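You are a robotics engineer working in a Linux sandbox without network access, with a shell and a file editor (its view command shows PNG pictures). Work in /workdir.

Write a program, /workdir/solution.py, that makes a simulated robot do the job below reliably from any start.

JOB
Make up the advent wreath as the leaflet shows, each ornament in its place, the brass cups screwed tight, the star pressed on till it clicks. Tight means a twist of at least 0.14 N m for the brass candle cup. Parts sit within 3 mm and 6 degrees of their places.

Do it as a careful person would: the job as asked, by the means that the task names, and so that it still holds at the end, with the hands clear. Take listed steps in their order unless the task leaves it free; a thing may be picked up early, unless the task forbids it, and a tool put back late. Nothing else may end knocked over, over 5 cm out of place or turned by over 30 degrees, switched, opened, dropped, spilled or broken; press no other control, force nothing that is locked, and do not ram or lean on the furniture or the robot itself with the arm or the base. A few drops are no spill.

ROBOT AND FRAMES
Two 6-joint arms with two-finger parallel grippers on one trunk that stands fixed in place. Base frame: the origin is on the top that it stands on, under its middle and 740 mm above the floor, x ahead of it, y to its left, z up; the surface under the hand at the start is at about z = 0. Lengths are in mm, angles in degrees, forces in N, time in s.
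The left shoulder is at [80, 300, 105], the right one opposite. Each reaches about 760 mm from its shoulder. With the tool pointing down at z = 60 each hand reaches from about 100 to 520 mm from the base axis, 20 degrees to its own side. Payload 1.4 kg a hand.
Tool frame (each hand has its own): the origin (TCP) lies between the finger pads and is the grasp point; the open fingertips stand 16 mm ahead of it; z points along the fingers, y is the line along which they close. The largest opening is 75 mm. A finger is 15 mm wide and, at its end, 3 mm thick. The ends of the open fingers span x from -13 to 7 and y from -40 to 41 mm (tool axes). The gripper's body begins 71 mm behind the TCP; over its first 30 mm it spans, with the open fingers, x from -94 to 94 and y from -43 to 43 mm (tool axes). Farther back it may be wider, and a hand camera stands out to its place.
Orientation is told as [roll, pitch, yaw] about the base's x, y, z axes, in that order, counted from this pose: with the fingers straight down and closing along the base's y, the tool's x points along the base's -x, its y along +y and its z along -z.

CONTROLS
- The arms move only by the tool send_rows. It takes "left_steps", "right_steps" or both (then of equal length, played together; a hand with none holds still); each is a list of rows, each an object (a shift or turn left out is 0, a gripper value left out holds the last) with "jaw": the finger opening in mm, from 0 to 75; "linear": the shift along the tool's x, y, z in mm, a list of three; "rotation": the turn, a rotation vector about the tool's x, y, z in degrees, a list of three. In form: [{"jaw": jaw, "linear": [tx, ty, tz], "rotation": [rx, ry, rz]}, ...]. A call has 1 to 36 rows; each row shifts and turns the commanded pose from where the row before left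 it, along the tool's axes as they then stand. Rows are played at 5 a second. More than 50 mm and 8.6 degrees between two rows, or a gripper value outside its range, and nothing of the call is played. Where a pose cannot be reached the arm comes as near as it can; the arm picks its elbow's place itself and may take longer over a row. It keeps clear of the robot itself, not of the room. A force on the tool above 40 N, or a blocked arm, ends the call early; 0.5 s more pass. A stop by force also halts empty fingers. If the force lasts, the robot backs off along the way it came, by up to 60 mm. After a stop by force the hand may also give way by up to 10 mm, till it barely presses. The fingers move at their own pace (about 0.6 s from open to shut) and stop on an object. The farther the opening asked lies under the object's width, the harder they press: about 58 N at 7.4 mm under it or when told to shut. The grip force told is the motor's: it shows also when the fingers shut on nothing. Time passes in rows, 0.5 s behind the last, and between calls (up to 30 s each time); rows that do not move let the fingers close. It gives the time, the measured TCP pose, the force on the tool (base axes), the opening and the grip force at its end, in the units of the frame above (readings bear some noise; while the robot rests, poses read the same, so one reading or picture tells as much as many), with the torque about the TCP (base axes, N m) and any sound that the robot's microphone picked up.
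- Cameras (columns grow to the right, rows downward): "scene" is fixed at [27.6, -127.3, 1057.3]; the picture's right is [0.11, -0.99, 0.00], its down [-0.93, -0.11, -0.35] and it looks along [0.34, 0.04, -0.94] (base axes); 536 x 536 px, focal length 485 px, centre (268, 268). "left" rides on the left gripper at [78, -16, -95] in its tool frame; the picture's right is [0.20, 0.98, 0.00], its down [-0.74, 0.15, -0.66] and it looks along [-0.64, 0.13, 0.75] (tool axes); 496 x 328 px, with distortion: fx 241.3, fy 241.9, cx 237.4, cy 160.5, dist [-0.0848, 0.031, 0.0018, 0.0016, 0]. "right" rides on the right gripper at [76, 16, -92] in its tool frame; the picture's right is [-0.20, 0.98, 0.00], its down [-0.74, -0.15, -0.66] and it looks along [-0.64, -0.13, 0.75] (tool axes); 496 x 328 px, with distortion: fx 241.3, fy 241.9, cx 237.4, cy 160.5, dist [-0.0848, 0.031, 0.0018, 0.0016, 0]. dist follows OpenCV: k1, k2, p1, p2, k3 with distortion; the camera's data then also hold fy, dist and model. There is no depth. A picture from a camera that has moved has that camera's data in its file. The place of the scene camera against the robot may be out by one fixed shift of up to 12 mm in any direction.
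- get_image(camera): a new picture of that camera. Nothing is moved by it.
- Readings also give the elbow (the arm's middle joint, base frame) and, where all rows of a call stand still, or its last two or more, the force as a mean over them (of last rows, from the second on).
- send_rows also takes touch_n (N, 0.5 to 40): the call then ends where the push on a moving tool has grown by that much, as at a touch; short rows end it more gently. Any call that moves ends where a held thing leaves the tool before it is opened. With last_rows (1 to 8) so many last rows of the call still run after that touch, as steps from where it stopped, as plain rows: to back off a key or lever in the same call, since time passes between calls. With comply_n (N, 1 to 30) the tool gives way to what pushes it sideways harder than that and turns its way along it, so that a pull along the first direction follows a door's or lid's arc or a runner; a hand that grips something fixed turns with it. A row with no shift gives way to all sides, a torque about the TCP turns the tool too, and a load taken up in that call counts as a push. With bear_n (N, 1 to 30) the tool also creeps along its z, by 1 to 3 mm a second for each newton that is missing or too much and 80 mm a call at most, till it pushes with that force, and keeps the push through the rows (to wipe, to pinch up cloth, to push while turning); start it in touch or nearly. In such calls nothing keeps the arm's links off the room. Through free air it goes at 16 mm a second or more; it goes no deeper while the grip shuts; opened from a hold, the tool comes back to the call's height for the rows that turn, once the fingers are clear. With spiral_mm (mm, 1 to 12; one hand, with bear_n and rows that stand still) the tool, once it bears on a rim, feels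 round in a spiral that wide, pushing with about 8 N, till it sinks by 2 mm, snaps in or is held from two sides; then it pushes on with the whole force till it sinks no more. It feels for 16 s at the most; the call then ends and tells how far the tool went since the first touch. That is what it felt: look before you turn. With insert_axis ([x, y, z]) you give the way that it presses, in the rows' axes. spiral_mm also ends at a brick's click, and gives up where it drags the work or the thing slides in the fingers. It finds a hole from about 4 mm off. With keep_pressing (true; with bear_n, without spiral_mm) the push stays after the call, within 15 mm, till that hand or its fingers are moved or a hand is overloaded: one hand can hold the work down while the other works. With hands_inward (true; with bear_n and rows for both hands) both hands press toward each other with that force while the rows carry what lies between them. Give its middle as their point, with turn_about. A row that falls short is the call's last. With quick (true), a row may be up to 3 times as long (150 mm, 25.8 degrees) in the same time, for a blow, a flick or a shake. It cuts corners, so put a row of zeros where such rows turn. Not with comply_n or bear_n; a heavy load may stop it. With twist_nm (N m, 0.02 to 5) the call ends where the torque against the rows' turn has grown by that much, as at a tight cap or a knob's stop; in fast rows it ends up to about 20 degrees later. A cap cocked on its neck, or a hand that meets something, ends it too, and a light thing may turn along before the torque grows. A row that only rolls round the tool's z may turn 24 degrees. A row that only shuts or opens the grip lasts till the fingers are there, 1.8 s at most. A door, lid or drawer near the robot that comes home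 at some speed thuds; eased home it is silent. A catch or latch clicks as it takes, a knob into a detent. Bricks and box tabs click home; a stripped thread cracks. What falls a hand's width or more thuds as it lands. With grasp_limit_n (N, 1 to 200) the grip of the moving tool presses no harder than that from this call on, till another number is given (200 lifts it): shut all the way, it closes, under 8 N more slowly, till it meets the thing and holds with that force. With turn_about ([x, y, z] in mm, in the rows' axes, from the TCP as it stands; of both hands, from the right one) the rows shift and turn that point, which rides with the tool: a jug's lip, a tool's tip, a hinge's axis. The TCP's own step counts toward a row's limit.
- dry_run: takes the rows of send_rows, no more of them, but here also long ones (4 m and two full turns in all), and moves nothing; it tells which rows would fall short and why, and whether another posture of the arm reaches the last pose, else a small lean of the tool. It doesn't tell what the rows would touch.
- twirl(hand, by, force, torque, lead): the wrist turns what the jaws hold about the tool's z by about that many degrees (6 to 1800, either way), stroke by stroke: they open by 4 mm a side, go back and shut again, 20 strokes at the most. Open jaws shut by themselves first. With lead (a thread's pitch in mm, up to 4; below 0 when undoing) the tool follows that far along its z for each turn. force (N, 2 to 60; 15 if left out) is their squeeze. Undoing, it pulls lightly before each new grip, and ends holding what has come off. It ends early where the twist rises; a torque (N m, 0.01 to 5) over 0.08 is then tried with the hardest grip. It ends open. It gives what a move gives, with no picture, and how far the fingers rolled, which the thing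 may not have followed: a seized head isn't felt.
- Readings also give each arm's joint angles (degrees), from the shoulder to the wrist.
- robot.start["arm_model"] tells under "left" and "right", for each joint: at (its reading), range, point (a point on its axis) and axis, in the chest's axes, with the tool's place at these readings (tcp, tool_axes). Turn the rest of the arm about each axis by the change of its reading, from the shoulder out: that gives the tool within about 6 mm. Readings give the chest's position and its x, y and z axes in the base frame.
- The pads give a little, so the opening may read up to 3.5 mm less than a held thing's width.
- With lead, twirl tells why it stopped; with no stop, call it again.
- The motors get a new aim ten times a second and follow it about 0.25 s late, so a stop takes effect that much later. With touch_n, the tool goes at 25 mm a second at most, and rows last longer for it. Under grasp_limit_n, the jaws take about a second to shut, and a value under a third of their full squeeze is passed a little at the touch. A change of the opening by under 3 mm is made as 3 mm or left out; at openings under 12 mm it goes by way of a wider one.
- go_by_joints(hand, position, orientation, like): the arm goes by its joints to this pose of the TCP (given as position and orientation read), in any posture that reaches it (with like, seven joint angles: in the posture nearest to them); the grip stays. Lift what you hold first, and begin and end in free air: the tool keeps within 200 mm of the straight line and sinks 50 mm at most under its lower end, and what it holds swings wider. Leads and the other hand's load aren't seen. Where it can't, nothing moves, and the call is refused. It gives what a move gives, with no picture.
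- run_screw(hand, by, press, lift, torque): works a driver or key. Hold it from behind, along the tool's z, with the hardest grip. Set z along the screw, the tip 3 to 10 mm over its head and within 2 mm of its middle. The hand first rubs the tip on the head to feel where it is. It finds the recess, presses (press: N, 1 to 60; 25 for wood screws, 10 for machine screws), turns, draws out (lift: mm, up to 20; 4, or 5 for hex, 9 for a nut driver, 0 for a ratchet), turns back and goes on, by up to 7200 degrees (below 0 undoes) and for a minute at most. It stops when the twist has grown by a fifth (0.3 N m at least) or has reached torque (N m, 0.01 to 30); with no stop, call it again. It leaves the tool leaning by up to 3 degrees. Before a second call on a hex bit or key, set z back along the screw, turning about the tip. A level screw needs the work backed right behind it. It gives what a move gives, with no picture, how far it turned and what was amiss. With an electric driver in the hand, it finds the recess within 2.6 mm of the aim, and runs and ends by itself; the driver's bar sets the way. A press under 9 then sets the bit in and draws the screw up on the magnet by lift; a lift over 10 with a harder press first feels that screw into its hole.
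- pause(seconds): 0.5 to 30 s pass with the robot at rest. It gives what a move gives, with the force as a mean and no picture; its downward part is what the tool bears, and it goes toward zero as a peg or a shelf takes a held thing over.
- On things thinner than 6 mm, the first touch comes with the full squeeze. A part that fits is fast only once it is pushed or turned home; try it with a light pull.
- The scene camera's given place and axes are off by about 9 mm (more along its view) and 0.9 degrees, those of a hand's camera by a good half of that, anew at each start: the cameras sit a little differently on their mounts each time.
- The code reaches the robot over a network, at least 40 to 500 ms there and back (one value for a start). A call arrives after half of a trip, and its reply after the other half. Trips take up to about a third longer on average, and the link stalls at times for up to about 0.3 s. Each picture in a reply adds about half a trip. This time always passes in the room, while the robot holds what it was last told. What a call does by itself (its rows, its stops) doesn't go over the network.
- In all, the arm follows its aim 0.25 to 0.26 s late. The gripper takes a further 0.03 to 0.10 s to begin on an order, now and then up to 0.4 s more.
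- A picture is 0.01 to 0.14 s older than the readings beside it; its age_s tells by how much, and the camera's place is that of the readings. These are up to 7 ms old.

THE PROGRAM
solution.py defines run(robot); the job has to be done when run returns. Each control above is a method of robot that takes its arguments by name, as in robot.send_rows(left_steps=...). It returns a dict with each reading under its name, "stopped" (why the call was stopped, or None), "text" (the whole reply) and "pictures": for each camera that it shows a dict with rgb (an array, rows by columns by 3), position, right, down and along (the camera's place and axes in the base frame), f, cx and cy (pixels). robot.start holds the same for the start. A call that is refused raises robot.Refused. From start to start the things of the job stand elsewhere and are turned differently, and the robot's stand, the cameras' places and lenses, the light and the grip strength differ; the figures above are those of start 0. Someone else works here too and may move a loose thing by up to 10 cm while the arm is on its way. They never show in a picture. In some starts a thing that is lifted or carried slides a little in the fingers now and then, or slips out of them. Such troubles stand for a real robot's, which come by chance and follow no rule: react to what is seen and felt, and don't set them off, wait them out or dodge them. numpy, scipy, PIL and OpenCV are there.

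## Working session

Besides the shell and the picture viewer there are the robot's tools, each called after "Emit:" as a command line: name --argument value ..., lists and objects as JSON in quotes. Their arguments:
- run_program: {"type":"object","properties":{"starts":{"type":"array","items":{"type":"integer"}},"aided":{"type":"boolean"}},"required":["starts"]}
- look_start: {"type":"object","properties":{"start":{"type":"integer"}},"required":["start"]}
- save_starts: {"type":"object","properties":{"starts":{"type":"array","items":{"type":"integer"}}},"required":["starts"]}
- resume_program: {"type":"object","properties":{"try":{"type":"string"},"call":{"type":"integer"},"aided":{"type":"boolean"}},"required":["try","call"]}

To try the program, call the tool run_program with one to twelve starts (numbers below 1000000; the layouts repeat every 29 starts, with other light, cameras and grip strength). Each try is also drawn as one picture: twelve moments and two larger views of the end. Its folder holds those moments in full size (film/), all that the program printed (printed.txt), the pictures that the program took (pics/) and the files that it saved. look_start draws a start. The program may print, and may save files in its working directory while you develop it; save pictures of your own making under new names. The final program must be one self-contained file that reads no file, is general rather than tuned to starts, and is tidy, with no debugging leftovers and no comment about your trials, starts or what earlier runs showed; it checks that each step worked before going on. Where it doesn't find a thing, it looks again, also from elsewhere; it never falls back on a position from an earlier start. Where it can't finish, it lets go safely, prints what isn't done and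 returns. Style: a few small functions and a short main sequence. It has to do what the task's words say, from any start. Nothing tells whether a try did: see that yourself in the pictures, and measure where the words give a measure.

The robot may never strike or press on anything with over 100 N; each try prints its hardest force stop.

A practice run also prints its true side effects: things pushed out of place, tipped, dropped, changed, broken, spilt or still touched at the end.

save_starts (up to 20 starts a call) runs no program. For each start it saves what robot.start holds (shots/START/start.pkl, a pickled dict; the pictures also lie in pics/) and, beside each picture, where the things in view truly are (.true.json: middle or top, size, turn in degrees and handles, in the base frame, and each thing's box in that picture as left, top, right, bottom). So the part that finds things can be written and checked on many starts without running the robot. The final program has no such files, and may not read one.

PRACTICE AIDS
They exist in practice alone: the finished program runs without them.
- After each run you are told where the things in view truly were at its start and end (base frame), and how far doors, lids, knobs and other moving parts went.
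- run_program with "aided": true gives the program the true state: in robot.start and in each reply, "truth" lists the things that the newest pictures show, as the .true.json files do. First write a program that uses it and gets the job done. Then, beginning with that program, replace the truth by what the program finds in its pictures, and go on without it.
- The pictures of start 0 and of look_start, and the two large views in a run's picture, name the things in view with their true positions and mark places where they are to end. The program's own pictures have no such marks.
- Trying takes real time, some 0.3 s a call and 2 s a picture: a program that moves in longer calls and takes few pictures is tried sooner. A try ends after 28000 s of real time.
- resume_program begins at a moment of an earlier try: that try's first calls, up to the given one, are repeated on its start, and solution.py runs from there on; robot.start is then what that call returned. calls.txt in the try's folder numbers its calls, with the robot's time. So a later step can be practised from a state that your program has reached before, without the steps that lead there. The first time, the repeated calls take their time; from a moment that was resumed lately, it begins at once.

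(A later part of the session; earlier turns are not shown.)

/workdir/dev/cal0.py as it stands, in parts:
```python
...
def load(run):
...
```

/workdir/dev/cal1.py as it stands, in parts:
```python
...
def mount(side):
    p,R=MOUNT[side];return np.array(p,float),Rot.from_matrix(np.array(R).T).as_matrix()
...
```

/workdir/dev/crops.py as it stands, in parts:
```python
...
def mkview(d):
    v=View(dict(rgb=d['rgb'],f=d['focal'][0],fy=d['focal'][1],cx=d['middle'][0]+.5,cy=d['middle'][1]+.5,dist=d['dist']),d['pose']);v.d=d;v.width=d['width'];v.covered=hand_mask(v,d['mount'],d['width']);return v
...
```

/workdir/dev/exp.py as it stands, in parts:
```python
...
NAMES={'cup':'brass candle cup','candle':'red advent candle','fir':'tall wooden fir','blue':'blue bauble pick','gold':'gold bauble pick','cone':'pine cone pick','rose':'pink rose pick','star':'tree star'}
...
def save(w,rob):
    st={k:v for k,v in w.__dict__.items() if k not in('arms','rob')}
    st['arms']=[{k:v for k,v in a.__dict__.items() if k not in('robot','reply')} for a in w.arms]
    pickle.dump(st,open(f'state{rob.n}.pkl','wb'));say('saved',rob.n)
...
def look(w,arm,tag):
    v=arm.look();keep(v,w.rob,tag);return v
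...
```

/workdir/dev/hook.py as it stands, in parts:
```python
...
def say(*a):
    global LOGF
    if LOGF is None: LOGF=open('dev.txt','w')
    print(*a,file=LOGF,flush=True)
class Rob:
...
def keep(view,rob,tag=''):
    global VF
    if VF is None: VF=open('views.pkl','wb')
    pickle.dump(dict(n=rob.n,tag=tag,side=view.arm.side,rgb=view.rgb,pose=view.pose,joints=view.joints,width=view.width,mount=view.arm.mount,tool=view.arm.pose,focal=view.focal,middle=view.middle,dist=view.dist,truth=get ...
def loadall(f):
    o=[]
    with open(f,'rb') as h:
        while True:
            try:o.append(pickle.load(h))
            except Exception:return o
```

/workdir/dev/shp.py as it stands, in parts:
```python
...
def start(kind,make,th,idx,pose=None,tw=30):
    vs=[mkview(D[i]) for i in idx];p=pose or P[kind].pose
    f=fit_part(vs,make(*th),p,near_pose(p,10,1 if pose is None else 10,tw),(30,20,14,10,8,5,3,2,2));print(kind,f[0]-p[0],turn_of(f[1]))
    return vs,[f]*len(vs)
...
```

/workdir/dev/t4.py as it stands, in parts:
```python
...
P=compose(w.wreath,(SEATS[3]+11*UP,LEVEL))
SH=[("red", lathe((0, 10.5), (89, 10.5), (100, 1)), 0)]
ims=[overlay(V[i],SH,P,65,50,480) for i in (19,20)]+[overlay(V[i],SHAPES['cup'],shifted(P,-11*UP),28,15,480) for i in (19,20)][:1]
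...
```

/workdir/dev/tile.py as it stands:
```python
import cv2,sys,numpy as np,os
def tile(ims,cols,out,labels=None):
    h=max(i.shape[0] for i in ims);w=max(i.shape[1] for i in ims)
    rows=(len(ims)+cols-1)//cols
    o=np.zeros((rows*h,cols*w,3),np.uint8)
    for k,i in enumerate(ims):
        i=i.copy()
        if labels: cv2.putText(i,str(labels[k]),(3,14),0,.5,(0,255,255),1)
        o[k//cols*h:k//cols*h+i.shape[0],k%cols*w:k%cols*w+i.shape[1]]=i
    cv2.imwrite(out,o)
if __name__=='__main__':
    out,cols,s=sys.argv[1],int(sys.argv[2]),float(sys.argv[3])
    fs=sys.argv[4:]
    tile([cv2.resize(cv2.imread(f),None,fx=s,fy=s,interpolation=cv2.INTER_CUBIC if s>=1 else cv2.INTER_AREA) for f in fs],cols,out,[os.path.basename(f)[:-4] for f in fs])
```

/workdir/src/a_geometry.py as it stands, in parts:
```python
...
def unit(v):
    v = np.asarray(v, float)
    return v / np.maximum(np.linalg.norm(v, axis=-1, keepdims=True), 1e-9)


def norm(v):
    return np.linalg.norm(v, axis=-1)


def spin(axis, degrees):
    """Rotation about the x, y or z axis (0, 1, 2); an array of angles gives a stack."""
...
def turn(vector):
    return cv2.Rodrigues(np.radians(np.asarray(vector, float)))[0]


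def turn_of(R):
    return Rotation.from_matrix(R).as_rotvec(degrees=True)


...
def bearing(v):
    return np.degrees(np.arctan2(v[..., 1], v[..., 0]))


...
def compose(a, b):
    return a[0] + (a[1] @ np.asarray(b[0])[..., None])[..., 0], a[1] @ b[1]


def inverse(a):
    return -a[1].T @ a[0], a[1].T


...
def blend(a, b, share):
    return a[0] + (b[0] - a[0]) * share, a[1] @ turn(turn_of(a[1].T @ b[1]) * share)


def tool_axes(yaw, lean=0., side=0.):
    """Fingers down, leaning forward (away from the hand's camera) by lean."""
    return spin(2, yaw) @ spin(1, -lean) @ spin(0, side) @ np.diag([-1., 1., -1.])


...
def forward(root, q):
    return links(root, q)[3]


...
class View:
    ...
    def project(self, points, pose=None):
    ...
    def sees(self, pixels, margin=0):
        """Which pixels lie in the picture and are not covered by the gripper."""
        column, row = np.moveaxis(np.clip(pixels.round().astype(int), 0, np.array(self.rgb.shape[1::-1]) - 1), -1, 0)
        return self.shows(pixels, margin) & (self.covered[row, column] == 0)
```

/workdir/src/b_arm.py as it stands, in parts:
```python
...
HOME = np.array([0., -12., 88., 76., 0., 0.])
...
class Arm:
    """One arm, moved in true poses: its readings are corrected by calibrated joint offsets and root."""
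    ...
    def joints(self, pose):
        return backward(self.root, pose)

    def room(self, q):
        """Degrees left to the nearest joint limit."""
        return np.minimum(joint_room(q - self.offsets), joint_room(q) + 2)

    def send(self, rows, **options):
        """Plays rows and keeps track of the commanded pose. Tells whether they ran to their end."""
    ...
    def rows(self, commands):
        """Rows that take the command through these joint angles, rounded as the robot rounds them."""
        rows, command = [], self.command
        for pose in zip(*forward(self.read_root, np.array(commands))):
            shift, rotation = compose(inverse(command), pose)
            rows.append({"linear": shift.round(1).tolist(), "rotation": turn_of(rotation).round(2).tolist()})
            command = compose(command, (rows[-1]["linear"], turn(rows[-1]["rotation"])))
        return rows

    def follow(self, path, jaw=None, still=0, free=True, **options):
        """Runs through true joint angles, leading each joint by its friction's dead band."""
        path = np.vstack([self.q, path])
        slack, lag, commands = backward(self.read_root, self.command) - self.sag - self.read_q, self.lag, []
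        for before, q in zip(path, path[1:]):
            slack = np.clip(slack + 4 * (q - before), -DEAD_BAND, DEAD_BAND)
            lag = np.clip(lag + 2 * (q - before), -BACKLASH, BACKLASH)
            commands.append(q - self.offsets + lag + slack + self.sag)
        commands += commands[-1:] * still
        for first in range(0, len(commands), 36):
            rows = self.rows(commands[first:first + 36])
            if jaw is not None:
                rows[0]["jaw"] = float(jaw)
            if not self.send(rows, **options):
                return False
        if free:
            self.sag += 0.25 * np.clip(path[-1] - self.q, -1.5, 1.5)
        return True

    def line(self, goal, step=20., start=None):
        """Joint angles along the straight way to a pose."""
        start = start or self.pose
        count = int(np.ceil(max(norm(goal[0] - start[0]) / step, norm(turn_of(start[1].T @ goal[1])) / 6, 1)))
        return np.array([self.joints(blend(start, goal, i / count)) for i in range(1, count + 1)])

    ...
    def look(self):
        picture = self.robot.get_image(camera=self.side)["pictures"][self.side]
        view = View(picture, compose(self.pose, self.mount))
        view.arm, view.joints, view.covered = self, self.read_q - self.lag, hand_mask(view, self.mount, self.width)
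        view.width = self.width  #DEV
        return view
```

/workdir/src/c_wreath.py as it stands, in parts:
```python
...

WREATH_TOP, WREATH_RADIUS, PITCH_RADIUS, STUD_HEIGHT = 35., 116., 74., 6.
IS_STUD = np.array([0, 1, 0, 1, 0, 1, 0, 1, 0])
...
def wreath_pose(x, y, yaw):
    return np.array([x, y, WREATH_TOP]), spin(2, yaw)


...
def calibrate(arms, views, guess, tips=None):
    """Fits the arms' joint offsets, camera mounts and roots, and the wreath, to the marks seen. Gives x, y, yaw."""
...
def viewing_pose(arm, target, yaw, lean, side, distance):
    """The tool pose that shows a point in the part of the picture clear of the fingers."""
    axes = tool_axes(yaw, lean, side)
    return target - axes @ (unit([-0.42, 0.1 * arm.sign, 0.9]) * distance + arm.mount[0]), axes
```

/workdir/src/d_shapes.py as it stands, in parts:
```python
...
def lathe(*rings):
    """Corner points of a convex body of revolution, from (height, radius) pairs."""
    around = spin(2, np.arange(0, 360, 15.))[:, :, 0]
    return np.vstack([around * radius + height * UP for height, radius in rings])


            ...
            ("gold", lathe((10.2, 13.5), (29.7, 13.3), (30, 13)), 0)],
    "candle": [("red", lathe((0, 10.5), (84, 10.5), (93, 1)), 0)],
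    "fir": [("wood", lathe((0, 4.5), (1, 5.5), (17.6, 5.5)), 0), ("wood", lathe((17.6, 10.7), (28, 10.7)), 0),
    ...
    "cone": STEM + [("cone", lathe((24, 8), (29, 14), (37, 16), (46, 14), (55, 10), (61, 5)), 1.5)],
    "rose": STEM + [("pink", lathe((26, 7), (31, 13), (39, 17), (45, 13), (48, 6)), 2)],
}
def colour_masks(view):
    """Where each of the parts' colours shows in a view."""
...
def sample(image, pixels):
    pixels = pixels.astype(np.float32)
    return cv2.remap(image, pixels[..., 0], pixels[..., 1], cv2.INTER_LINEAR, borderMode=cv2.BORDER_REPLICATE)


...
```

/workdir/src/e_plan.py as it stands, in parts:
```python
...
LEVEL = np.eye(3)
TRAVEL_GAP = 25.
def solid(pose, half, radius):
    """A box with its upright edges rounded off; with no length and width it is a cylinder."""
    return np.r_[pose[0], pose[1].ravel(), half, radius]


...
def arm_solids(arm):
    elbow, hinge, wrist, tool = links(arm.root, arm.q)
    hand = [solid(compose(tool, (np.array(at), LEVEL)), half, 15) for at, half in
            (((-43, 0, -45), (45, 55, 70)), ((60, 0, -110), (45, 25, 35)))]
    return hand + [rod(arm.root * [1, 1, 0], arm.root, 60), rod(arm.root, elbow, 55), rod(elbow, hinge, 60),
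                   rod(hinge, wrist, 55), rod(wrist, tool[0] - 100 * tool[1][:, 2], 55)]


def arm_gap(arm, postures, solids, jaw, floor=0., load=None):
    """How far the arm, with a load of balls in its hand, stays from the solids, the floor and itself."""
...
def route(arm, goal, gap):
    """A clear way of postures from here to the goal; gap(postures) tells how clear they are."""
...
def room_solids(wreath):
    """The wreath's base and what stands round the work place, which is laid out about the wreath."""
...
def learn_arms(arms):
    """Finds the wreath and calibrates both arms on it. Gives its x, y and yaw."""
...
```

View /workdir/view/a.png

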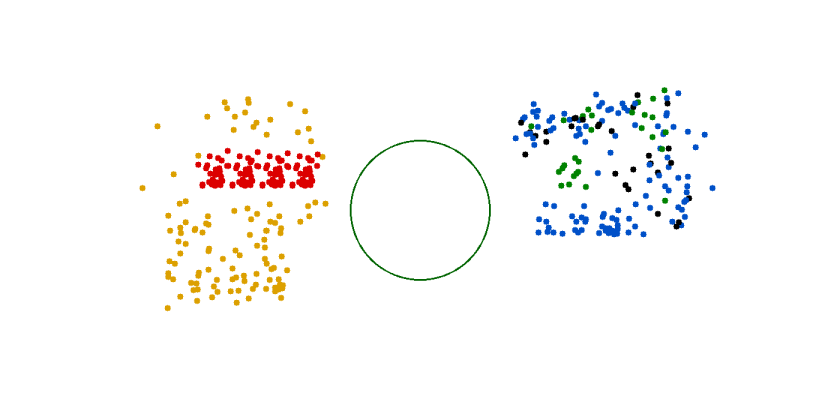

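```bash
cd /workdir/src; python - <<'E'
import re
def sub(f,a,b,n=1):
    s=open(f).read();assert a in s,(f,a);open(f,'w').write(s.replace(a,b,n))
sub('c_wreath.py','35., 116., 74., 6.','34., 116., 74., 7.')
sub('c_wreath.py','''    """The tool pose that shows a point in the part of the picture clear of the fingers."""
    axes = tool_axes(yaw, lean, side)
    return target - axes @ (unit([-0.42, 0.1 * arm.sign, 0.9]) * distance + arm.mount[0]), axes''',
'''    """The tool pose (or a stack) that shows a point in the part of the picture clear of the fingers."""
    sight = np.multiply.outer(distance, unit([-0.42, 0.1 * arm.sign, 0.9]))
    return compose((target, tool_axes(yaw, lean, side)), (-sight - arm.mount[0], np.eye(3)))''')
sub('d_shapes.py','lathe((0, 10.5), (84, 10.5), (93, 1))','lathe((0, 10.5), (89, 10.5), (100, 1))')
sub('d_shapes.py','lathe((26, 7), (31, 13), (39, 17), (45, 13), (48, 6))','lathe((26, 8), (33, 13.5), (41, 17.5), (45, 15), (48, 8))')
sub('b_arm.py','''        rows, command = [], self.command
        for pose in zip(*forward(self.read_root, np.array(commands))):
            shift, rotation = compose(inverse(command), pose)
            rows.append({"linear": shift.round(1).tolist(), "rotation": turn_of(rotation).round(2).tolist()})
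            command = compose(command, (rows[-1]["linear"], turn(rows[-1]["rotation"])))
        return rows
''','''        rows, command = [], self.command
        for pose in zip(*forward(self.read_root, np.array(commands))):
            for left in range(steps_between(command, pose, 48, 8.4), 0, -1):
                shift, rotation = compose(inverse(command), blend(command, pose, 1 / left))
                rows.append({"linear": shift.round(1).tolist(), "rotation": turn_of(rotation).round(2).tolist()})
                command = compose(command, (rows[-1]["linear"], turn(rows[-1]["rotation"])))
        return rows
''')
sub('b_arm.py','''        commands += commands[-1:] * still
        for first in range(0, len(commands), 36):
            rows = self.rows(commands[first:first + 36])
            if jaw is not None:
                rows[0]["jaw"] = float(jaw)
            if not self.send(rows, **options):
                return False
''','''        rows = self.rows(commands) + [{}] * still
        if jaw is not None:
            rows[0]["jaw"] = float(jaw)
        if not all(self.send(rows[first:first + 36], **options) for first in range(0, len(rows), 36)):
            return False
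''')
sub('b_arm.py','''        count = int(np.ceil(max(norm(goal[0] - start[0]) / step, norm(turn_of(start[1].T @ goal[1])) / 6, 1)))
''','''        count = steps_between(start, goal, step, 6)
''')
sub('a_geometry.py','''def tool_axes(''','''def steps_between(a, b, shift, degrees):
    return int(np.ceil(max(norm(b[0] - a[0]) / shift, norm(turn_of(a[1].T @ b[1])) / degrees, 1)))


def tool_axes(''')
sub('b_arm.py','''        view.width = self.width  #DEV
''','''        view.width = self.width  #DEV
        self.blind = view
''')
E
cat > /workdir/src/f_site.py <<'E'
from e_plan import *
# ---------------------------------------------------------------- the work place


class Site:
    """What is known of the work place: the arms, the wreath, the boards and the parts."""

    def __init__(self, robot):
        self.arms = [Arm(robot, "left"), Arm(robot, "right")]
        self.wreath = wreath_pose(*learn_arms(self.arms))
        self.parts = []

    def other(self, arm):
        return self.arms[arm is self.arms[0]]


def viewpoints(arm, targets, near, far, count):
    """Scattered postures from which the arm's camera looks at one of the targets, and the camera's poses."""
    chance = np.random.default_rng(count)
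    aims = targets[chance.integers(len(targets), size=count)]
    yaw, lean, side, distance = chance.uniform([-115, -25, -25, near], [115, 45, 25, far], (count, 4)).T
    postures = arm.joints(viewing_pose(arm, aims, bearing(aims - arm.root) + yaw, lean, side, distance))
    postures = postures[arm.room(postures) > 4]
    return postures, compose(forward(arm.root, postures), arm.mount)


def survey_postures(arm, cells, gap, count):
    """A few postures that between them show each cell of the table from several sides."""
    postures, cameras = viewpoints(arm, cells, 260, 420, 3000)
    clear = gap(postures) > TRAVEL_GAP
    postures, cameras = postures[clear], (cameras[0][clear], cameras[1][clear])
    sights = cameras[0][:, None] - cells
    worth = arm.blind.sees(arm.blind.project(cells, cameras), 18) * np.clip(unit(sights)[..., 2] * 5 - 2.5, 0, 1)
    worth *= np.minimum(330 / norm(sights), 1) ** 2
    chosen = []
    for _ in range(count):
        chosen.append(worth.sum(1).argmax())
        alike = (unit(sights) * unit(sights[chosen[-1]])).sum(-1) > np.cos(np.radians(22))
        worth *= np.where(worth[chosen[-1]] > 0, np.where(alike, 0.15, 0.45), 1)
    order = [arm.q]
    left = list(postures[chosen])
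    while left:
        order.append(left.pop(np.argmin([norm(q - order[-1]) for q in left])))
    return order[1:]


def table_cells(site, step):
    x, y = np.mgrid[-250:240:step, -530:540:step].reshape(2, -1)
    cells = np.c_[x, y, 0 * x] + site.wreath[0] * [1, 1, 0.6]
    return cells[cells[:, 0] > 110]


def survey_views(site, arm, cells, count):
    unseen = solid((np.array([600., 0, 0]), LEVEL), (480, 900, 122), 5)
    solids = np.array(room_solids(site.wreath) + arm_solids(site.other(arm)) + [unseen])
    gap = lambda q: arm_gap(arm, q, solids, 75)
    views = []
    for q in survey_postures(arm, cells, gap, count):
        arm.follow(route(arm, q, gap), jaw=75, still=1)
        views.append(arm.look())
    arm.follow(route(arm, HOME, gap))
    return views
E
cat > /workdir/solution.py <<'E'
import sys;sys.path.insert(0,'/workdir/dev')
from hook import *
from f_site import *
from exp import save
def run(robot):
    rob=Rob(robot);T={}
    def note():
        for t in rob.all: T[t['name'],tuple(np.round(np.array(t['centre'])/10))]=t
    note();look=Arm.look
    def look2(a):
        v=look(a);note();return v
    Arm.look=look2
    t0=time.process_time();w=Site(rob);say('learn',w.wreath[0],calibrate.rms,len(learn_arms.views),time.process_time()-t0)
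    for v in learn_arms.views: keep(v,rob,'learn')
    cells=table_cells(w,35)
    for a in w.arms:
        for v in survey_views(w,a,cells[(cells[:,1]-w.wreath[0][1])*a.sign>120],7): keep(v,rob,'survey')
    say('cpu',time.process_time()-t0,'clock',rob.clock)
    w.truth=list(T.values())
    for a in w.arms: a.blind.arm=None
    save(w,rob)
E
cd /workdir/dev; cat > /tmp/t.py <<'E'
import sys;sys.path.insert(0,'/workdir/dev')
from hook import *
from f_site import *
from crops import mkview
st=pickle.load(open('/workdir/runs/013_start21/state44.pkl','rb'));D=loadall('/workdir/runs/013_start21/views.pkl')
s=Site.__new__(Site);s.arms=[];s.wreath=st['wreath']
for d in st['arms']:
    a=Arm.__new__(Arm);a.__dict__.update(d);s.arms.append(a);a.blind=mkview([d for d in D if d['side']==a.side][0])
cells=table_cells(s,35)
for a in s.arms:
    unseen = solid((np.array([600., 0, 0]), LEVEL), (480, 900, 122), 5)
    S=np.array(room_solids(s.wreath) + arm_solids(s.other(a)) + [unseen]);c=cells[(cells[:,1]-s.wreath[0][1])*a.sign>120]
    t=time.time();Q=np.array(survey_postures(a,c,lambda q:arm_gap(a,q,S,75),7));print(time.time()-t);cam=compose(forward(a.root,Q),a.mount);print(np.c_[Q,cam[0]])
    n=(a.blind.sees(a.blind.project(c,cam),18)&(unit(cam[0][:,None]-c)[...,2]>.55)).sum(0);print(n.reshape(len(set(c[:,0])),-1))
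E
python /tmp/t.py
```

```text
0.08857917785644531
[[   1.37  -25.64  111.46   83.78   11.11   52.11  149.05  375.29  247.73]
 [   2.78  -19.04  106.03   82.52  -29.7    69.    188.38  437.52  336.26]
 [   1.22    8.85   86.56   81.97   -0.9   110.9   403.    426.66  260.67]
 [  54.64  -25.23  111.33   82.45   -6.13   23.04   59.47  378.43  259.32]
 [  30.56  -18.12  101.71   79.85   12.97  -91.28  317.05  301.05  335.52]
 [   4.2     5.07   88.65   61.98    9.05 -111.08  459.87  213.89  318.42]
 [ -13.41  -10.21   97.67   81.76    0.3   -76.04  250.02  133.21  290.45]]
[[1 2 3 4 3 3 2 2 2 2 2 2]
 [1 3 5 5 5 3 2 3 3 3 3 2]
 [2 3 5 5 4 4 4 3 4 3 2 2]
 [2 4 4 5 3 4 4 3 3 3 3 2]
 [3 4 4 5 4 3 3 3 3 3 3 2]
 [4 4 5 4 5 6 6 4 3 2 3 3]
 [4 5 5 6 5 6 6 6 4 3 4 3]
 [4 4 5 5 5 7 7 6 5 4 2 2]
 [4 4 5 4 5 6 7 6 5 3 2 2]
 [3 4 4 5 5 5 5 5 5 4 3 3]
 [2 2 3 4 5 5 4 5 5 2 3 3]
 [2 3 4 3 3 4 3 3 2 3 3 2]]
0.056741952896118164
[[ -35.69  -19.87  107.81   73.57   -8.97   17.1   180.39 -314.65  259.37]
 [ -11.69    0.02  100.46   70.37  -29.76   73.05  343.63 -217.52  309.7 ]
 [   0.9   -19.83  113.31   80.51  -22.67   78.98  235.93 -158.11  310.36]
 [  49.43  -14.56  103.21   70.59   11.38  105.58  177.14   -9.33  290.21]
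 [   4.86    1.78   92.73   85.71   23.37  -60.34  275.03 -404.43  315.11]
 [  -3.37   20.39   67.59   80.85   22.37  -95.49  423.84 -464.99  334.79]
 [ -34.38  -23.52  114.36   79.58    9.62  -88.51  121.62 -505.63  283.55]]
[[2 2 2 3 3 2 3 3 3 3 3 2]
 [2 2 3 3 4 4 4 3 2 2 3 2]
 [2 2 2 2 2 3 3 3 4 4 4 2]
 [2 2 3 3 4 4 5 5 5 5 5 3]
 [3 3 4 5 4 5 4 2 2 3 3 2]
 [3 4 4 5 3 3 3 3 3 3 3 2]
 [3 4 4 6 5 4 4 3 3 3 3 2]
 [3 3 4 6 6 5 5 3 3 3 3 2]
 [3 3 4 5 5 4 4 3 4 3 3 2]
 [3 3 4 5 5 6 4 5 4 3 3 2]
 [3 2 4 4 5 4 5 5 4 3 3 2]
 [2 3 4 3 2 3 3 5 3 3 2 2]]
```

Emit:
run_program --starts '[0,1,2,5,6,14,17,23,24,25]' --aided true

```text
start 0: the program ran to its end; ended at 134 s after 75 calls; force stops 0; side effects: none; picture: runs/026_start0/film.png
truly, at the start (base frame, mm): wreath base middle [364.0, -28.0, 21.0], turned -90.0 degrees; red advent candle middle [405.0, 335.0, 58.0], turned -90.0 degrees; red advent candle middle [405.0, 285.0, 58.0], turned -90.0 degrees; red advent candle middle [405.0, 235.0, 58.0], turned -90.0 degrees; red advent candle middle [405.0, 185.0, 58.0], turned -90.0 degrees; pink rose pick middle [506.0, -386.0, 24.0], turned -55.0 degrees; gold bauble pick middle [503.0, -450.0, 28.0], turned 175.0 degrees; pine cone pick middle [515.0, -277.0, 31.0], turned 149.0 degrees; blue bauble pick middle [484.0, -187.0, 28.0], turned -8.0 degrees; tall wooden fir middle [405.0, -263.0, 66.0], turned -91.0 degrees; brass candle cup middle [296.0, 325.0, 23.0], turned -169.0 degrees; brass candle cup middle [201.0, 393.0, 15.0], turned 85.0 degrees; brass candle cup middle [229.0, 288.0, 15.0], turned 118.0 degrees; brass candle cup middle [375.0, 130.0, 15.0], turned 171.0 degrees; tree star middle [399.0, -375.0, 14.0], turned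 -23.0 degrees; candle board middle [365.0, 260.0, 13.0], turned -90.0 degrees
truly, at the end (base frame, mm): wreath base middle [364.0, -28.0, 21.0], turned -90.0 degrees; red advent candle middle [405.0, 335.0, 58.0], turned -90.0 degrees; red advent candle middle [405.0, 285.0, 58.0], turned -90.0 degrees; red advent candle middle [405.0, 235.0, 58.0], turned -90.0 degrees; red advent candle middle [405.0, 185.0, 58.0], turned -90.0 degrees; pink rose pick middle [506.0, -386.0, 24.0], turned -55.0 degrees; gold bauble pick middle [503.0, -450.0, 28.0], turned 175.0 degrees; pine cone pick middle [515.0, -277.0, 31.0], turned 149.0 degrees; blue bauble pick middle [484.0, -187.0, 28.0], turned -8.0 degrees; tall wooden fir middle [405.0, -261.0, 65.0], turned -91.0 degrees; brass candle cup middle [296.0, 325.0, 23.0], turned -169.0 degrees; brass candle cup middle [201.0, 393.0, 15.0], turned 85.0 degrees; brass candle cup middle [229.0, 288.0, 15.0], turned 118.0 degrees; brass candle cup middle [375.0, 130.0, 15.0], turned 171.0 degrees; tree star middle [399.0, -375.0, 14.0], turned -23.0 degrees; trimmings board middle [365.0, -300.0, 13.0], turned -90.0 degrees

start 1: the program ran to its end; ended at 150 s after 78 calls; force stops 0; side effects: none; picture: runs/026_start1/film.png
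truly, at the start (base frame, mm): wreath base middle [358.0, 44.0, 21.0], turned -90.0 degrees; red advent candle middle [405.0, 385.0, 58.0], turned -90.0 degrees; red advent candle middle [405.0, 335.0, 58.0], turned -90.0 degrees; red advent candle middle [405.0, 285.0, 58.0], turned -90.0 degrees; red advent candle middle [405.0, 235.0, 58.0], turned -90.0 degrees; pink rose pick middle [324.0, -276.0, 33.0], turned -90.0 degrees; gold bauble pick middle [339.0, -376.0, 28.0], turned 75.0 degrees; pine cone pick middle [489.0, -402.0, 31.0], turned 175.0 degrees; blue bauble pick middle [325.0, -225.0, 36.0], turned -90.0 degrees; tall wooden fir middle [492.0, -241.0, 57.0], turned 179.0 degrees; brass candle cup middle [234.0, 318.0, 15.0], turned -141.0 degrees; brass candle cup middle [306.0, 447.0, 15.0], turned 70.0 degrees; brass candle cup middle [213.0, 391.0, 15.0], turned 104.0 degrees; brass candle cup middle [504.0, 317.0, 15.0], turned -25.0 degrees; tree star middle [421.0, -352.0, 12.0], turned -172.0 degrees; trimmings board middle [365.0, -250.0, 13.0], turned -90.0 degrees
truly, at the end (base frame, mm): wreath base middle [358.0, 44.0, 21.0], turned -90.0 degrees; red advent candle middle [405.0, 385.0, 58.0], turned -90.0 degrees; red advent candle middle [405.0, 335.0, 58.0], turned -90.0 degrees; red advent candle middle [405.0, 285.0, 58.0], turned -90.0 degrees; red advent candle middle [405.0, 235.0, 58.0], turned -90.0 degrees; pink rose pick middle [324.0, -276.0, 33.0], turned -90.0 degrees; gold bauble pick middle [339.0, -376.0, 28.0], turned 75.0 degrees; pine cone pick middle [489.0, -402.0, 31.0], turned 175.0 degrees; blue bauble pick middle [325.0, -225.0, 36.0], turned -90.0 degrees; tall wooden fir middle [492.0, -241.0,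 57.0], turned 179.0 degrees; brass candle cup middle [234.0, 318.0, 15.0], turned -141.0 degrees; brass candle cup middle [306.0, 447.0, 15.0], turned 70.0 degrees; brass candle cup middle [213.0, 391.0, 15.0], turned 104.0 degrees; brass candle cup middle [504.0, 317.0, 15.0], turned -25.0 degrees; tree star middle [421.0, -352.0, 12.0], turned -172.0 degrees; candle board middle [365.0, 310.0, 13.0], turned -90.0 degrees

start 2: the program ran to its end; ended at 126 s after 74 calls; force stops 0; side effects: none; picture: runs/026_start2/film.png
truly, at the start (base frame, mm): wreath base middle [290.0, -49.0, 21.0], turned -99.0 degrees; red advent candle middle [355.0, 285.0, 58.0], turned -90.0 degrees; red advent candle middle [355.0, 235.0, 58.0], turned -90.0 degrees; red advent candle middle [355.0, 185.0, 58.0], turned -90.0 degrees; red advent candle middle [355.0, 135.0, 58.0], turned -90.0 degrees; pink rose pick middle [274.0, -376.0, 33.0], turned -90.0 degrees; gold bauble pick middle [446.0, -243.0, 28.0], turned -141.0 degrees; pine cone pick middle [265.0, -484.0, 31.0], turned -49.0 degrees; blue bauble pick middle [275.0, -325.0, 36.0], turned -90.0 degrees; tall wooden fir middle [448.0, -335.0, 57.0], turned -177.0 degrees; brass candle cup middle [168.0, 324.0, 15.0], turned 163.0 degrees; brass candle cup middle [158.0, 187.0, 15.0], turned -152.0 degrees; brass candle cup middle [256.0, 368.0, 15.0], turned 153.0 degrees; brass candle cup middle [453.0, 243.0, 15.0], turned -115.0 degrees; tree star middle [393.0, -463.0, 11.0], turned -2.0 degrees; trimmings board middle [315.0, -350.0, 13.0], turned -90.0 degrees
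truly, at the end (base frame, mm): wreath base middle [290.0, -49.0, 21.0], turned -99.0 degrees; red advent candle middle [355.0, 285.0, 58.0], turned -90.0 degrees; red advent candle middle [355.0, 235.0, 58.0], turned -90.0 degrees; red advent candle middle [355.0, 185.0, 58.0], turned -90.0 degrees; red advent candle middle [355.0, 135.0, 58.0], turned -90.0 degrees; pink rose pick middle [274.0, -376.0, 33.0], turned -90.0 degrees; gold bauble pick middle [446.0, -243.0, 28.0], turned -141.0 degrees; pine cone pick middle [265.0, -484.0, 31.0], turned -49.0 degrees; blue bauble pick middle [275.0, -325.0, 36.0], turned -90.0 degrees; tall wooden fir middle [448.0, -335.0, 57.0], turned -177.0 degrees; brass candle cup middle [168.0, 324.0, 15.0], turned 163.0 degrees; brass candle cup middle [158.0, 187.0, 15.0], turned -152.0 degrees; brass candle cup middle [256.0, 368.0, 15.0], turned 153.0 degrees; brass candle cup middle [453.0, 243.0, 15.0], turned -115.0 degrees; tree star middle [393.0, -463.0, 11.0], turned -2.0 degrees; trimmings board middle [315.0, -350.0, 13.0], turned -90.0 degrees

start 5: the program ran to its end; ended at 127 s after 74 calls; force stops 0; side effects: none; picture: runs/026_start5/film.png
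truly, at the start (base frame, mm): wreath base middle [315.0, -66.0, 21.0], turned -90.0 degrees; red advent candle middle [405.0, 285.0, 58.0], turned -90.0 degrees; red advent candle middle [405.0, 235.0, 58.0], turned -90.0 degrees; red advent candle middle [405.0, 185.0, 58.0], turned -90.0 degrees; red advent candle middle [405.0, 135.0, 58.0], turned -90.0 degrees; pink rose pick middle [494.0, -369.0, 24.0], turned -110.0 degrees; gold bauble pick middle [325.0, -275.0, 36.0], turned -90.0 degrees; pine cone pick middle [325.0, -425.0, 39.0], turned -90.0 degrees; blue bauble pick middle [377.0, -362.0, 19.0], turned -149.0 degrees; tall wooden fir middle [501.0, -454.0, 57.0], turned -121.0 degrees; brass candle cup middle [314.0, 244.0, 23.0], turned 127.0 degrees; brass candle cup middle [200.0, 170.0, 15.0], turned 78.0 degrees; brass candle cup middle [325.0, 185.0, 23.0], turned -90.0 degrees; brass candle cup middle [492.0, 151.0, 15.0], turned 74.0 degrees; tree star middle [445.0, -249.0, 12.0], turned -84.0 degrees; trimmings board middle [365.0, -350.0, 13.0], turned -90.0 degrees
truly, at the end (base frame, mm): wreath base middle [315.0, -66.0, 21.0], turned -90.0 degrees; red advent candle middle [405.0, 285.0, 58.0], turned -90.0 degrees; red advent candle middle [405.0, 235.0, 58.0], turned -90.0 degrees; red advent candle middle [405.0, 185.0, 58.0], turned -90.0 degrees; red advent candle middle [405.0, 135.0, 58.0], turned -90.0 degrees; pink rose pick middle [494.0, -369.0, 24.0], turned -110.0 degrees; gold bauble pick middle [325.0, -275.0, 36.0], turned -90.0 degrees; pine cone pick middle [325.0, -425.0, 39.0], turned -90.0 degrees; blue bauble pick middle [377.0, -362.0, 19.0], turned -149.0 degrees; tall wooden fir middle [501.0, -454.0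, 57.0], turned -121.0 degrees; brass candle cup middle [314.0, 244.0, 23.0], turned 127.0 degrees; brass candle cup middle [200.0, 170.0, 15.0], turned 78.0 degrees; brass candle cup middle [325.0, 185.0, 23.0], turned -90.0 degrees; brass candle cup middle [492.0, 151.0, 15.0], turned 74.0 degrees; tree star middle [445.0, -249.0, 12.0], turned -84.0 degrees; trimmings board middle [365.0, -350.0, 13.0], turned -90.0 degrees

start 6: the program ran to its end; ended at 157 s after 78 calls; force stops 0; side effects: none; picture: runs/026_start6/film.png
truly, at the start (base frame, mm): wreath base middle [281.0, -87.0, 21.0], turned -87.0 degrees; red advent candle middle [355.0, 235.0, 58.0], turned -90.0 degrees; red advent candle middle [355.0, 185.0, 58.0], turned -90.0 degrees; red advent candle middle [355.0, 135.0, 58.0], turned -90.0 degrees; red advent candle middle [355.0, 85.0, 58.0], turned -90.0 degrees; pink rose pick middle [267.0, -435.0, 33.0], turned -86.0 degrees; gold bauble pick middle [447.0, -283.0, 28.0], turned 136.0 degrees; pine cone pick middle [353.0, -501.0, 39.0], turned -42.0 degrees; blue bauble pick middle [443.0, -498.0, 28.0], turned -44.0 degrees; tall wooden fir middle [438.0, -358.0, 57.0], turned 110.0 degrees; brass candle cup middle [157.0, 147.0, 15.0], turned 62.0 degrees; brass candle cup middle [275.0, 185.0, 23.0], turned -90.0 degrees; brass candle cup middle [271.0, 267.0, 23.0], turned 7.0 degrees; brass candle cup middle [446.0, 105.0, 15.0], turned -74.0 degrees; tree star middle [349.0, -442.0, 26.0], turned -86.0 degrees; trimmings board middle [306.0, -406.0, 13.0], turned -86.0 degrees
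truly, at the end (base frame, mm): wreath base middle [281.0, -87.0, 21.0], turned -87.0 degrees; red advent candle middle [355.0, 235.0, 58.0], turned -90.0 degrees; red advent candle middle [355.0, 185.0, 58.0], turned -90.0 degrees; red advent candle middle [355.0, 135.0, 58.0], turned -90.0 degrees; red advent candle middle [355.0, 85.0, 58.0], turned -90.0 degrees; pink rose pick middle [267.0, -435.0, 33.0], turned -86.0 degrees; gold bauble pick middle [447.0, -283.0, 28.0], turned 136.0 degrees; pine cone pick middle [353.0, -501.0, 39.0], turned -42.0 degrees; blue bauble pick middle [443.0, -498.0, 28.0], turned -44.0 degrees; tall wooden fir middle [438.0, -358.0, 57.0], turned 110.0 degrees; brass candle cup middle [157.0, 147.0, 15.0], turned 62.0 degrees; brass candle cup middle [275.0, 185.0, 23.0], turned -90.0 degrees; brass candle cup middle [271.0, 267.0, 23.0], turned 7.0 degrees; brass candle cup middle [446.0, 105.0, 15.0], turned -74.0 degrees; tree star middle [349.0, -442.0, 26.0], turned -86.0 degrees; trimmings board middle [306.0, -406.0, 13.0], turned -86.0 degrees

start 14: the program ran to its end; ended at 128 s after 74 calls; force stops 0; side effects: none; picture: runs/026_start14/film.png
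truly, at the start (base frame, mm): wreath base middle [327.0, 108.0, 21.0], turned -90.0 degrees; red advent candle middle [407.0, 391.0, 58.0], turned -88.0 degrees; red advent candle middle [409.0, 342.0, 58.0], turned -88.0 degrees; red advent candle middle [410.0, 292.0, 58.0], turned -88.0 degrees; pink rose pick middle [485.0, -302.0, 24.0], turned -127.0 degrees; gold bauble pick middle [489.0, -222.0, 28.0], turned 135.0 degrees; pine cone pick middle [381.0, -322.0, 39.0], turned -120.0 degrees; blue bauble pick middle [316.0, -196.0, 36.0], turned -90.0 degrees; tall wooden fir middle [467.0, -77.0, 57.0], turned 178.0 degrees; brass candle cup middle [294.0, 484.0, 19.0], turned 154.0 degrees; brass candle cup middle [202.0, 337.0, 15.0], turned -117.0 degrees; brass candle cup middle [228.0, 461.0, 15.0], turned -174.0 degrees; brass candle cup middle [507.0, 434.0, 15.0], turned 177.0 degrees; tree star middle [481.0, -151.0, 6.0], turned -149.0 degrees; trimmings board middle [356.0, -221.0, 13.0], turned -90.0 degrees; candle board middle [368.0, 365.0, 13.0], turned -88.0 degrees
truly, at the end (base frame, mm): wreath base middle [327.0, 108.0, 21.0], turned -90.0 degrees; red advent candle middle [406.0, 441.0, 58.0], turned -88.0 degrees; red advent candle middle [407.0, 391.0, 58.0], turned -88.0 degrees; red advent candle middle [409.0, 342.0, 58.0], turned -88.0 degrees; red advent candle middle [410.0, 292.0, 58.0], turned -88.0 degrees; pink rose pick middle [485.0, -302.0, 24.0], turned -127.0 degrees; gold bauble pick middle [489.0, -222.0, 28.0], turned 135.0 degrees; pine cone pick middle [381.0, -322.0, 39.0], turned -120.0 degrees; blue bauble pick middle [316.0, -196.0, 36.0], turned -90.0 degrees; tall wooden fir middle [467.0, -77.0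, 57.0], turned 178.0 degrees; brass candle cup middle [294.0, 484.0, 19.0], turned 154.0 degrees; brass candle cup middle [202.0, 337.0, 15.0], turned -117.0 degrees; brass candle cup middle [228.0, 461.0, 15.0], turned -174.0 degrees; brass candle cup middle [507.0, 434.0, 15.0], turned 177.0 degrees; tree star middle [481.0, -151.0, 6.0], turned -149.0 degrees; trimmings board middle [356.0, -221.0, 13.0], turned -90.0 degrees

start 17: the program ran to its end; ended at 159 s after 79 calls; force stops 0; side effects: none; picture: runs/026_start17/film.png
truly, at the start (base frame, mm): wreath base middle [337.0, -106.0, 21.0], turned -92.0 degrees; red advent candle middle [405.0, 235.0, 58.0], turned -90.0 degrees; red advent candle middle [405.0, 185.0, 58.0], turned -90.0 degrees; red advent candle middle [405.0, 135.0, 58.0], turned -90.0 degrees; red advent candle middle [405.0, 85.0, 58.0], turned -90.0 degrees; pink rose pick middle [324.0, -426.0, 33.0], turned -90.0 degrees; gold bauble pick middle [413.0, -488.0, 36.0], turned 47.0 degrees; pine cone pick middle [393.0, -552.0, 31.0], turned 83.0 degrees; blue bauble pick middle [325.0, -375.0, 36.0], turned -90.0 degrees; tall wooden fir middle [505.0, -386.0, 57.0], turned 155.0 degrees; brass candle cup middle [317.0, 285.0, 18.0], turned -3.0 degrees; brass candle cup middle [210.0, 238.0, 15.0], turned 143.0 degrees; brass candle cup middle [248.0, 150.0, 15.0], turned 96.0 degrees; brass candle cup middle [463.0, 150.0, 19.0], turned -118.0 degrees; tree star middle [529.0, -468.0, 6.0], turned 164.0 degrees; candle board middle [365.0, 160.0, 13.0], turned -90.0 degrees
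truly, at the end (base frame, mm): wreath base middle [337.0, -106.0, 21.0], turned -92.0 degrees; red advent candle middle [405.0, 235.0, 58.0], turned -90.0 degrees; red advent candle middle [405.0, 185.0, 58.0], turned -90.0 degrees; red advent candle middle [405.0, 135.0, 58.0], turned -90.0 degrees; red advent candle middle [405.0, 85.0, 58.0], turned -90.0 degrees; pink rose pick middle [324.0, -426.0, 33.0], turned -90.0 degrees; gold bauble pick middle [413.0, -488.0, 36.0], turned 47.0 degrees; pine cone pick middle [393.0, -552.0, 31.0], turned 83.0 degrees; blue bauble pick middle [325.0, -375.0, 36.0], turned -90.0 degrees; tall wooden fir middle [505.0, -386.0, 57.0], turned 155.0 degrees; brass candle cup middle [317.0, 285.0, 18.0], turned -3.0 degrees; brass candle cup middle [210.0, 238.0, 15.0], turned 143.0 degrees; brass candle cup middle [248.0, 150.0, 15.0], turned 96.0 degrees; brass candle cup middle [463.0, 150.0, 19.0], turned -118.0 degrees; tree star middle [529.0, -468.0, 6.0], turned 164.0 degrees; trimmings board middle [365.0, -400.0, 13.0], turned -90.0 degrees

start 23: the program ran to its end; ended at 138 s after 75 calls; force stops 0; side effects: none; picture: runs/026_start23/film.png
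truly, at the start (base frame, mm): wreath base middle [268.0, -102.0, 21.0], turned -84.0 degrees; red advent candle middle [355.0, 235.0, 58.0], turned -90.0 degrees; red advent candle middle [355.0, 185.0, 58.0], turned -90.0 degrees; red advent candle middle [355.0, 135.0, 58.0], turned -90.0 degrees; red advent candle middle [355.0, 85.0, 58.0], turned -90.0 degrees; pink rose pick middle [445.0, -291.0, 24.0], turned -115.0 degrees; gold bauble pick middle [275.0, -325.0, 36.0], turned -90.0 degrees; pine cone pick middle [463.0, -532.0, 31.0], turned 14.0 degrees; blue bauble pick middle [275.0, -375.0, 36.0], turned -90.0 degrees; tall wooden fir middle [355.0, -360.0, 65.0], turned -90.0 degrees; brass candle cup middle [152.0, 237.0, 15.0], turned 22.0 degrees; brass candle cup middle [196.0, 298.0, 15.0], turned 0.0 degrees; brass candle cup middle [170.0, 146.0, 15.0], turned 151.0 degrees; brass candle cup middle [275.0, 85.0, 23.0], turned -90.0 degrees; tree star middle [408.0, -398.0, 11.0], turned 66.0 degrees; trimmings board middle [315.0, -400.0, 13.0], turned -90.0 degrees
truly, at the end (base frame, mm): wreath base middle [268.0, -102.0, 21.0], turned -84.0 degrees; red advent candle middle [355.0, 235.0, 58.0], turned -90.0 degrees; red advent candle middle [355.0, 185.0, 58.0], turned -90.0 degrees; red advent candle middle [355.0, 135.0, 58.0], turned -90.0 degrees; red advent candle middle [355.0, 85.0, 58.0], turned -90.0 degrees; pink rose pick middle [445.0, -291.0, 24.0], turned -115.0 degrees; gold bauble pick middle [275.0, -325.0, 36.0], turned -90.0 degrees; pine cone pick middle [463.0, -532.0, 31.0], turned 14.0 degrees; blue bauble pick middle [275.0, -375.0, 36.0], turned -90.0 degrees; tall wooden fir middle [355.0, -360.0, 65.0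], turned -90.0 degrees; brass candle cup middle [152.0, 237.0, 15.0], turned 22.0 degrees; brass candle cup middle [196.0, 298.0, 15.0], turned 0.0 degrees; brass candle cup middle [170.0, 146.0, 15.0], turned 151.0 degrees; brass candle cup middle [275.0, 85.0, 23.0], turned -90.0 degrees; tree star middle [408.0, -398.0, 11.0], turned 66.0 degrees; trimmings board middle [315.0, -400.0, 13.0], turned -90.0 degrees

start 24: the program ran to its end; ended at 149 s after 81 calls; force stops 0; side effects: none; picture: runs/026_start24/film.png
truly, at the start (base frame, mm): wreath base middle [354.0, 39.0, 21.0], turned -94.0 degrees; red advent candle middle [405.0, 385.0, 58.0], turned -90.0 degrees; red advent candle middle [405.0, 335.0, 58.0], turned -90.0 degrees; red advent candle middle [405.0, 285.0, 58.0], turned -90.0 degrees; red advent candle middle [405.0, 235.0, 58.0], turned -90.0 degrees; pink rose pick middle [324.0, -276.0, 33.0], turned -90.0 degrees; gold bauble pick middle [325.0, -175.0, 36.0], turned -90.0 degrees; pine cone pick middle [493.0, -157.0, 31.0], turned -53.0 degrees; blue bauble pick middle [523.0, -279.0, 28.0], turned 38.0 degrees; tall wooden fir middle [554.0, -368.0, 17.0], turned -72.0 degrees; brass candle cup middle [298.0, 430.0, 19.0], turned 25.0 degrees; brass candle cup middle [225.0, 281.0, 15.0], turned 10.0 degrees; brass candle cup middle [200.0, 345.0, 15.0], turned -140.0 degrees; brass candle cup middle [484.0, 243.0, 15.0], turned 132.0 degrees; tree star middle [507.0, -218.0, 6.0], turned -177.0 degrees; candle board middle [365.0, 310.0, 13.0], turned -90.0 degrees
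truly, at the end (base frame, mm): wreath base middle [354.0, 39.0, 21.0], turned -94.0 degrees; red advent candle middle [405.0, 385.0, 58.0], turned -90.0 degrees; red advent candle middle [405.0, 335.0, 58.0], turned -90.0 degrees; red advent candle middle [405.0, 285.0, 58.0], turned -90.0 degrees; red advent candle middle [405.0, 235.0, 58.0], turned -90.0 degrees; pink rose pick middle [324.0, -276.0, 33.0], turned -90.0 degrees; gold bauble pick middle [325.0, -175.0, 36.0], turned -90.0 degrees; pine cone pick middle [493.0, -157.0, 31.0], turned -53.0 degrees; blue bauble pick middle [523.0, -279.0, 28.0], turned 38.0 degrees; tall wooden fir middle [554.0, -368.0, 17.0], turned -72.0 degrees; brass candle cup middle [298.0, 430.0, 19.0], turned 25.0 degrees; brass candle cup middle [225.0, 281.0, 15.0], turned 10.0 degrees; brass candle cup middle [200.0, 345.0, 15.0], turned -140.0 degrees; brass candle cup middle [484.0, 243.0, 15.0], turned 132.0 degrees; tree star middle [507.0, -218.0, 6.0], turned -177.0 degrees; trimmings board middle [365.0, -250.0, 13.0], turned -90.0 degrees

start 25: the program ran to its end; ended at 139 s after 74 calls; force stops 0; side effects: none; picture: runs/026_start25/film.png
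truly, at the start (base frame, mm): wreath base middle [314.0, 93.0, 21.0], turned -93.0 degrees; red advent candle middle [355.0, 435.0, 58.0], turned -90.0 degrees; red advent candle middle [355.0, 385.0, 58.0], turned -90.0 degrees; red advent candle middle [355.0, 335.0, 58.0], turned -90.0 degrees; red advent candle middle [355.0, 285.0, 58.0], turned -90.0 degrees; gold bauble pick middle [434.0, -95.0, 28.0], turned 69.0 degrees; pine cone pick middle [331.0, -350.0, 31.0], turned -154.0 degrees; blue bauble pick middle [338.0, -283.0, 36.0], turned -121.0 degrees; tall wooden fir middle [444.0, -316.0, 57.0], turned -156.0 degrees; brass candle cup middle [217.0, 406.0, 18.0], turned -114.0 degrees; brass candle cup middle [218.0, 337.0, 19.0], turned 86.0 degrees; brass candle cup middle [448.0, 404.0, 15.0], turned 11.0 degrees; tree star middle [457.0, -205.0, 6.0], turned 128.0 degrees; candle board middle [315.0, 360.0, 13.0], turned -90.0 degrees; trimmings board middle [315.0, -200.0, 13.0], turned -90.0 degrees; advent wreath leaflet middle [580.0, 142.0, 133.0], turned -90.0 degrees
truly, at the end (base frame, mm): wreath base middle [314.0, 93.0, 21.0], turned -93.0 degrees; red advent candle middle [355.0, 435.0, 58.0], turned -90.0 degrees; red advent candle middle [355.0, 385.0, 58.0], turned -90.0 degrees; red advent candle middle [355.0, 335.0, 58.0], turned -90.0 degrees; red advent candle middle [355.0, 285.0, 58.0], turned -90.0 degrees; pink rose pick middle [274.0, -226.0, 33.0], turned -90.0 degrees; gold bauble pick middle [434.0, -95.0, 28.0], turned 69.0 degrees; pine cone pick middle [331.0, -350.0, 31.0], turned -154.0 degrees; blue bauble pick middle [338.0, -283.0, 36.0], turned -121.0 degrees; tall wooden fir middle [444.0, -316.0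, 57.0], turned -156.0 degrees; brass candle cup middle [217.0, 406.0, 18.0], turned -114.0 degrees; brass candle cup middle [171.0, 489.0, 15.0], turned 161.0 degrees; brass candle cup middle [218.0, 337.0, 19.0], turned 86.0 degrees; brass candle cup middle [448.0, 404.0, 15.0], turned 11.0 degrees; tree star middle [457.0, -205.0, 6.0], turned 128.0 degrees; candle board middle [315.0, 360.0, 13.0], turned -90.0 degrees
```

```bash
cd /workdir; for d in runs/026_*; do echo $d $(cat $d/dev.txt); done; cat > dev/data.py <<'E'
"""recorded surveys, for offline tests"""
import sys;sys.path.insert(0,'/workdir/dev')
from hook import *
from f_site import *
from crops import mkview,crop,overlay
from tile import tile
from exp import NAMES
import glob
def layouts(): return sorted(int(f.split('start')[1]) for f in glob.glob('/workdir/runs/02[678]_start*'))
def load(n,cls=None):
    run=glob.glob(f'/workdir/runs/02[678]_start{n}')[0]
    st=pickle.load(open(glob.glob(run+'/state*.pkl')[0],'rb'));cls=cls or Site;s=cls.__new__(cls);s.arms=[]
    for d in st.pop('arms'):
        a=Arm.__new__(Arm);a.__dict__.update(d);s.arms.append(a)
    s.__dict__.update(st);s.views=[]
    for d in loadall(run+'/views.pkl'):
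        v=mkview(d);v.arm=s.arms[d['side']=='right'];v.tag=d['tag'];s.views.append(v)
    W0=[t for t in s.truth if t['name']=='wreath base'][0];c0=np.array(W0['centre'])+spin(2,W0['yaw']+90)@[8,0,0];s.shift=np.r_[s.wreath[0][:2]-c0[:2],0]
    return s
E
cat > /tmp/t.py <<'E'
import sys;sys.path.insert(0,'/workdir/dev')
from data import *
ims=[]
for n in layouts()[:10]:
    s=load(n);x,y=np.mgrid[240:-220:-2,540:-540:-2];P=np.stack([x+s.wreath[0][0],y+s.wreath[0][1],0*x+8.],-1);st=[]
    for v in s.views:
        if v.tag!='survey':continue
        colour_masks(v);px=v.project(P);ok=v.sees(px,2)&(unit(v.pose[0]-P)[...,2]>.5)
        st.append(np.where(ok[...,None],sample(v.balanced,px),np.nan))
    ims.append(np.nan_to_num(np.nanmedian(st,0)*300).clip(0,255).astype(np.uint8)[...,::-1])
tile(ims,3,'/workdir/view/a.png',layouts())
E
python /tmp/t.py 2>/dev/null
```

```text
runs/026_start0 learn [374.03 -29.67 34. ] 0.6210102614389481 20 5.585445669 cpu 6.115001559 clock 133.8 saved 75
runs/026_start1 learn [367.41 35.9 34. ] 14.940245296978212 20 6.69937708 cpu 7.23073872 clock 149.4 saved 78
runs/026_start14 learn [352.27 114.96 34. ] 0.9908552188405556 20 5.463823898 cpu 6.000803628 clock 127.5 saved 74
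runs/026_start17 learn [ 348.3 -103.11 34. ] 0.7120135112137402 20 5.993063287 cpu 6.545424016999999 clock 158.8 saved 79
runs/026_start2 learn [301.81 -49.9 34. ] 0.6898987513238661 20 4.702949288 cpu 5.273490187 clock 126.0 saved 74
runs/026_start23 learn [ 284.34 -108.95 34. ] 0.8431996616889296 20 4.9775307589999995 cpu 5.5731806189999995 clock 137.9 saved 75
runs/026_start24 learn [370.74 58.96 34. ] 15.7345087109125 16 5.377761559 cpu 5.926809348999999 clock 148.6 saved 81
runs/026_start25 learn [326.27 100.82 34. ] 0.7367506941993439 20 4.581422208999999 cpu 5.191689969 clock 138.8 saved 74
runs/026_start5 learn [325.53 -63.86 34. ] 0.7207391409217062 20 4.5111472489999995 cpu 5.030481969 clock 126.5 saved 74
runs/026_start6 learn [289.6 -82.5 34. ] 0.7611031829959384 19 4.615317139 cpu 5.143161529 clock 156.8 saved 78
```

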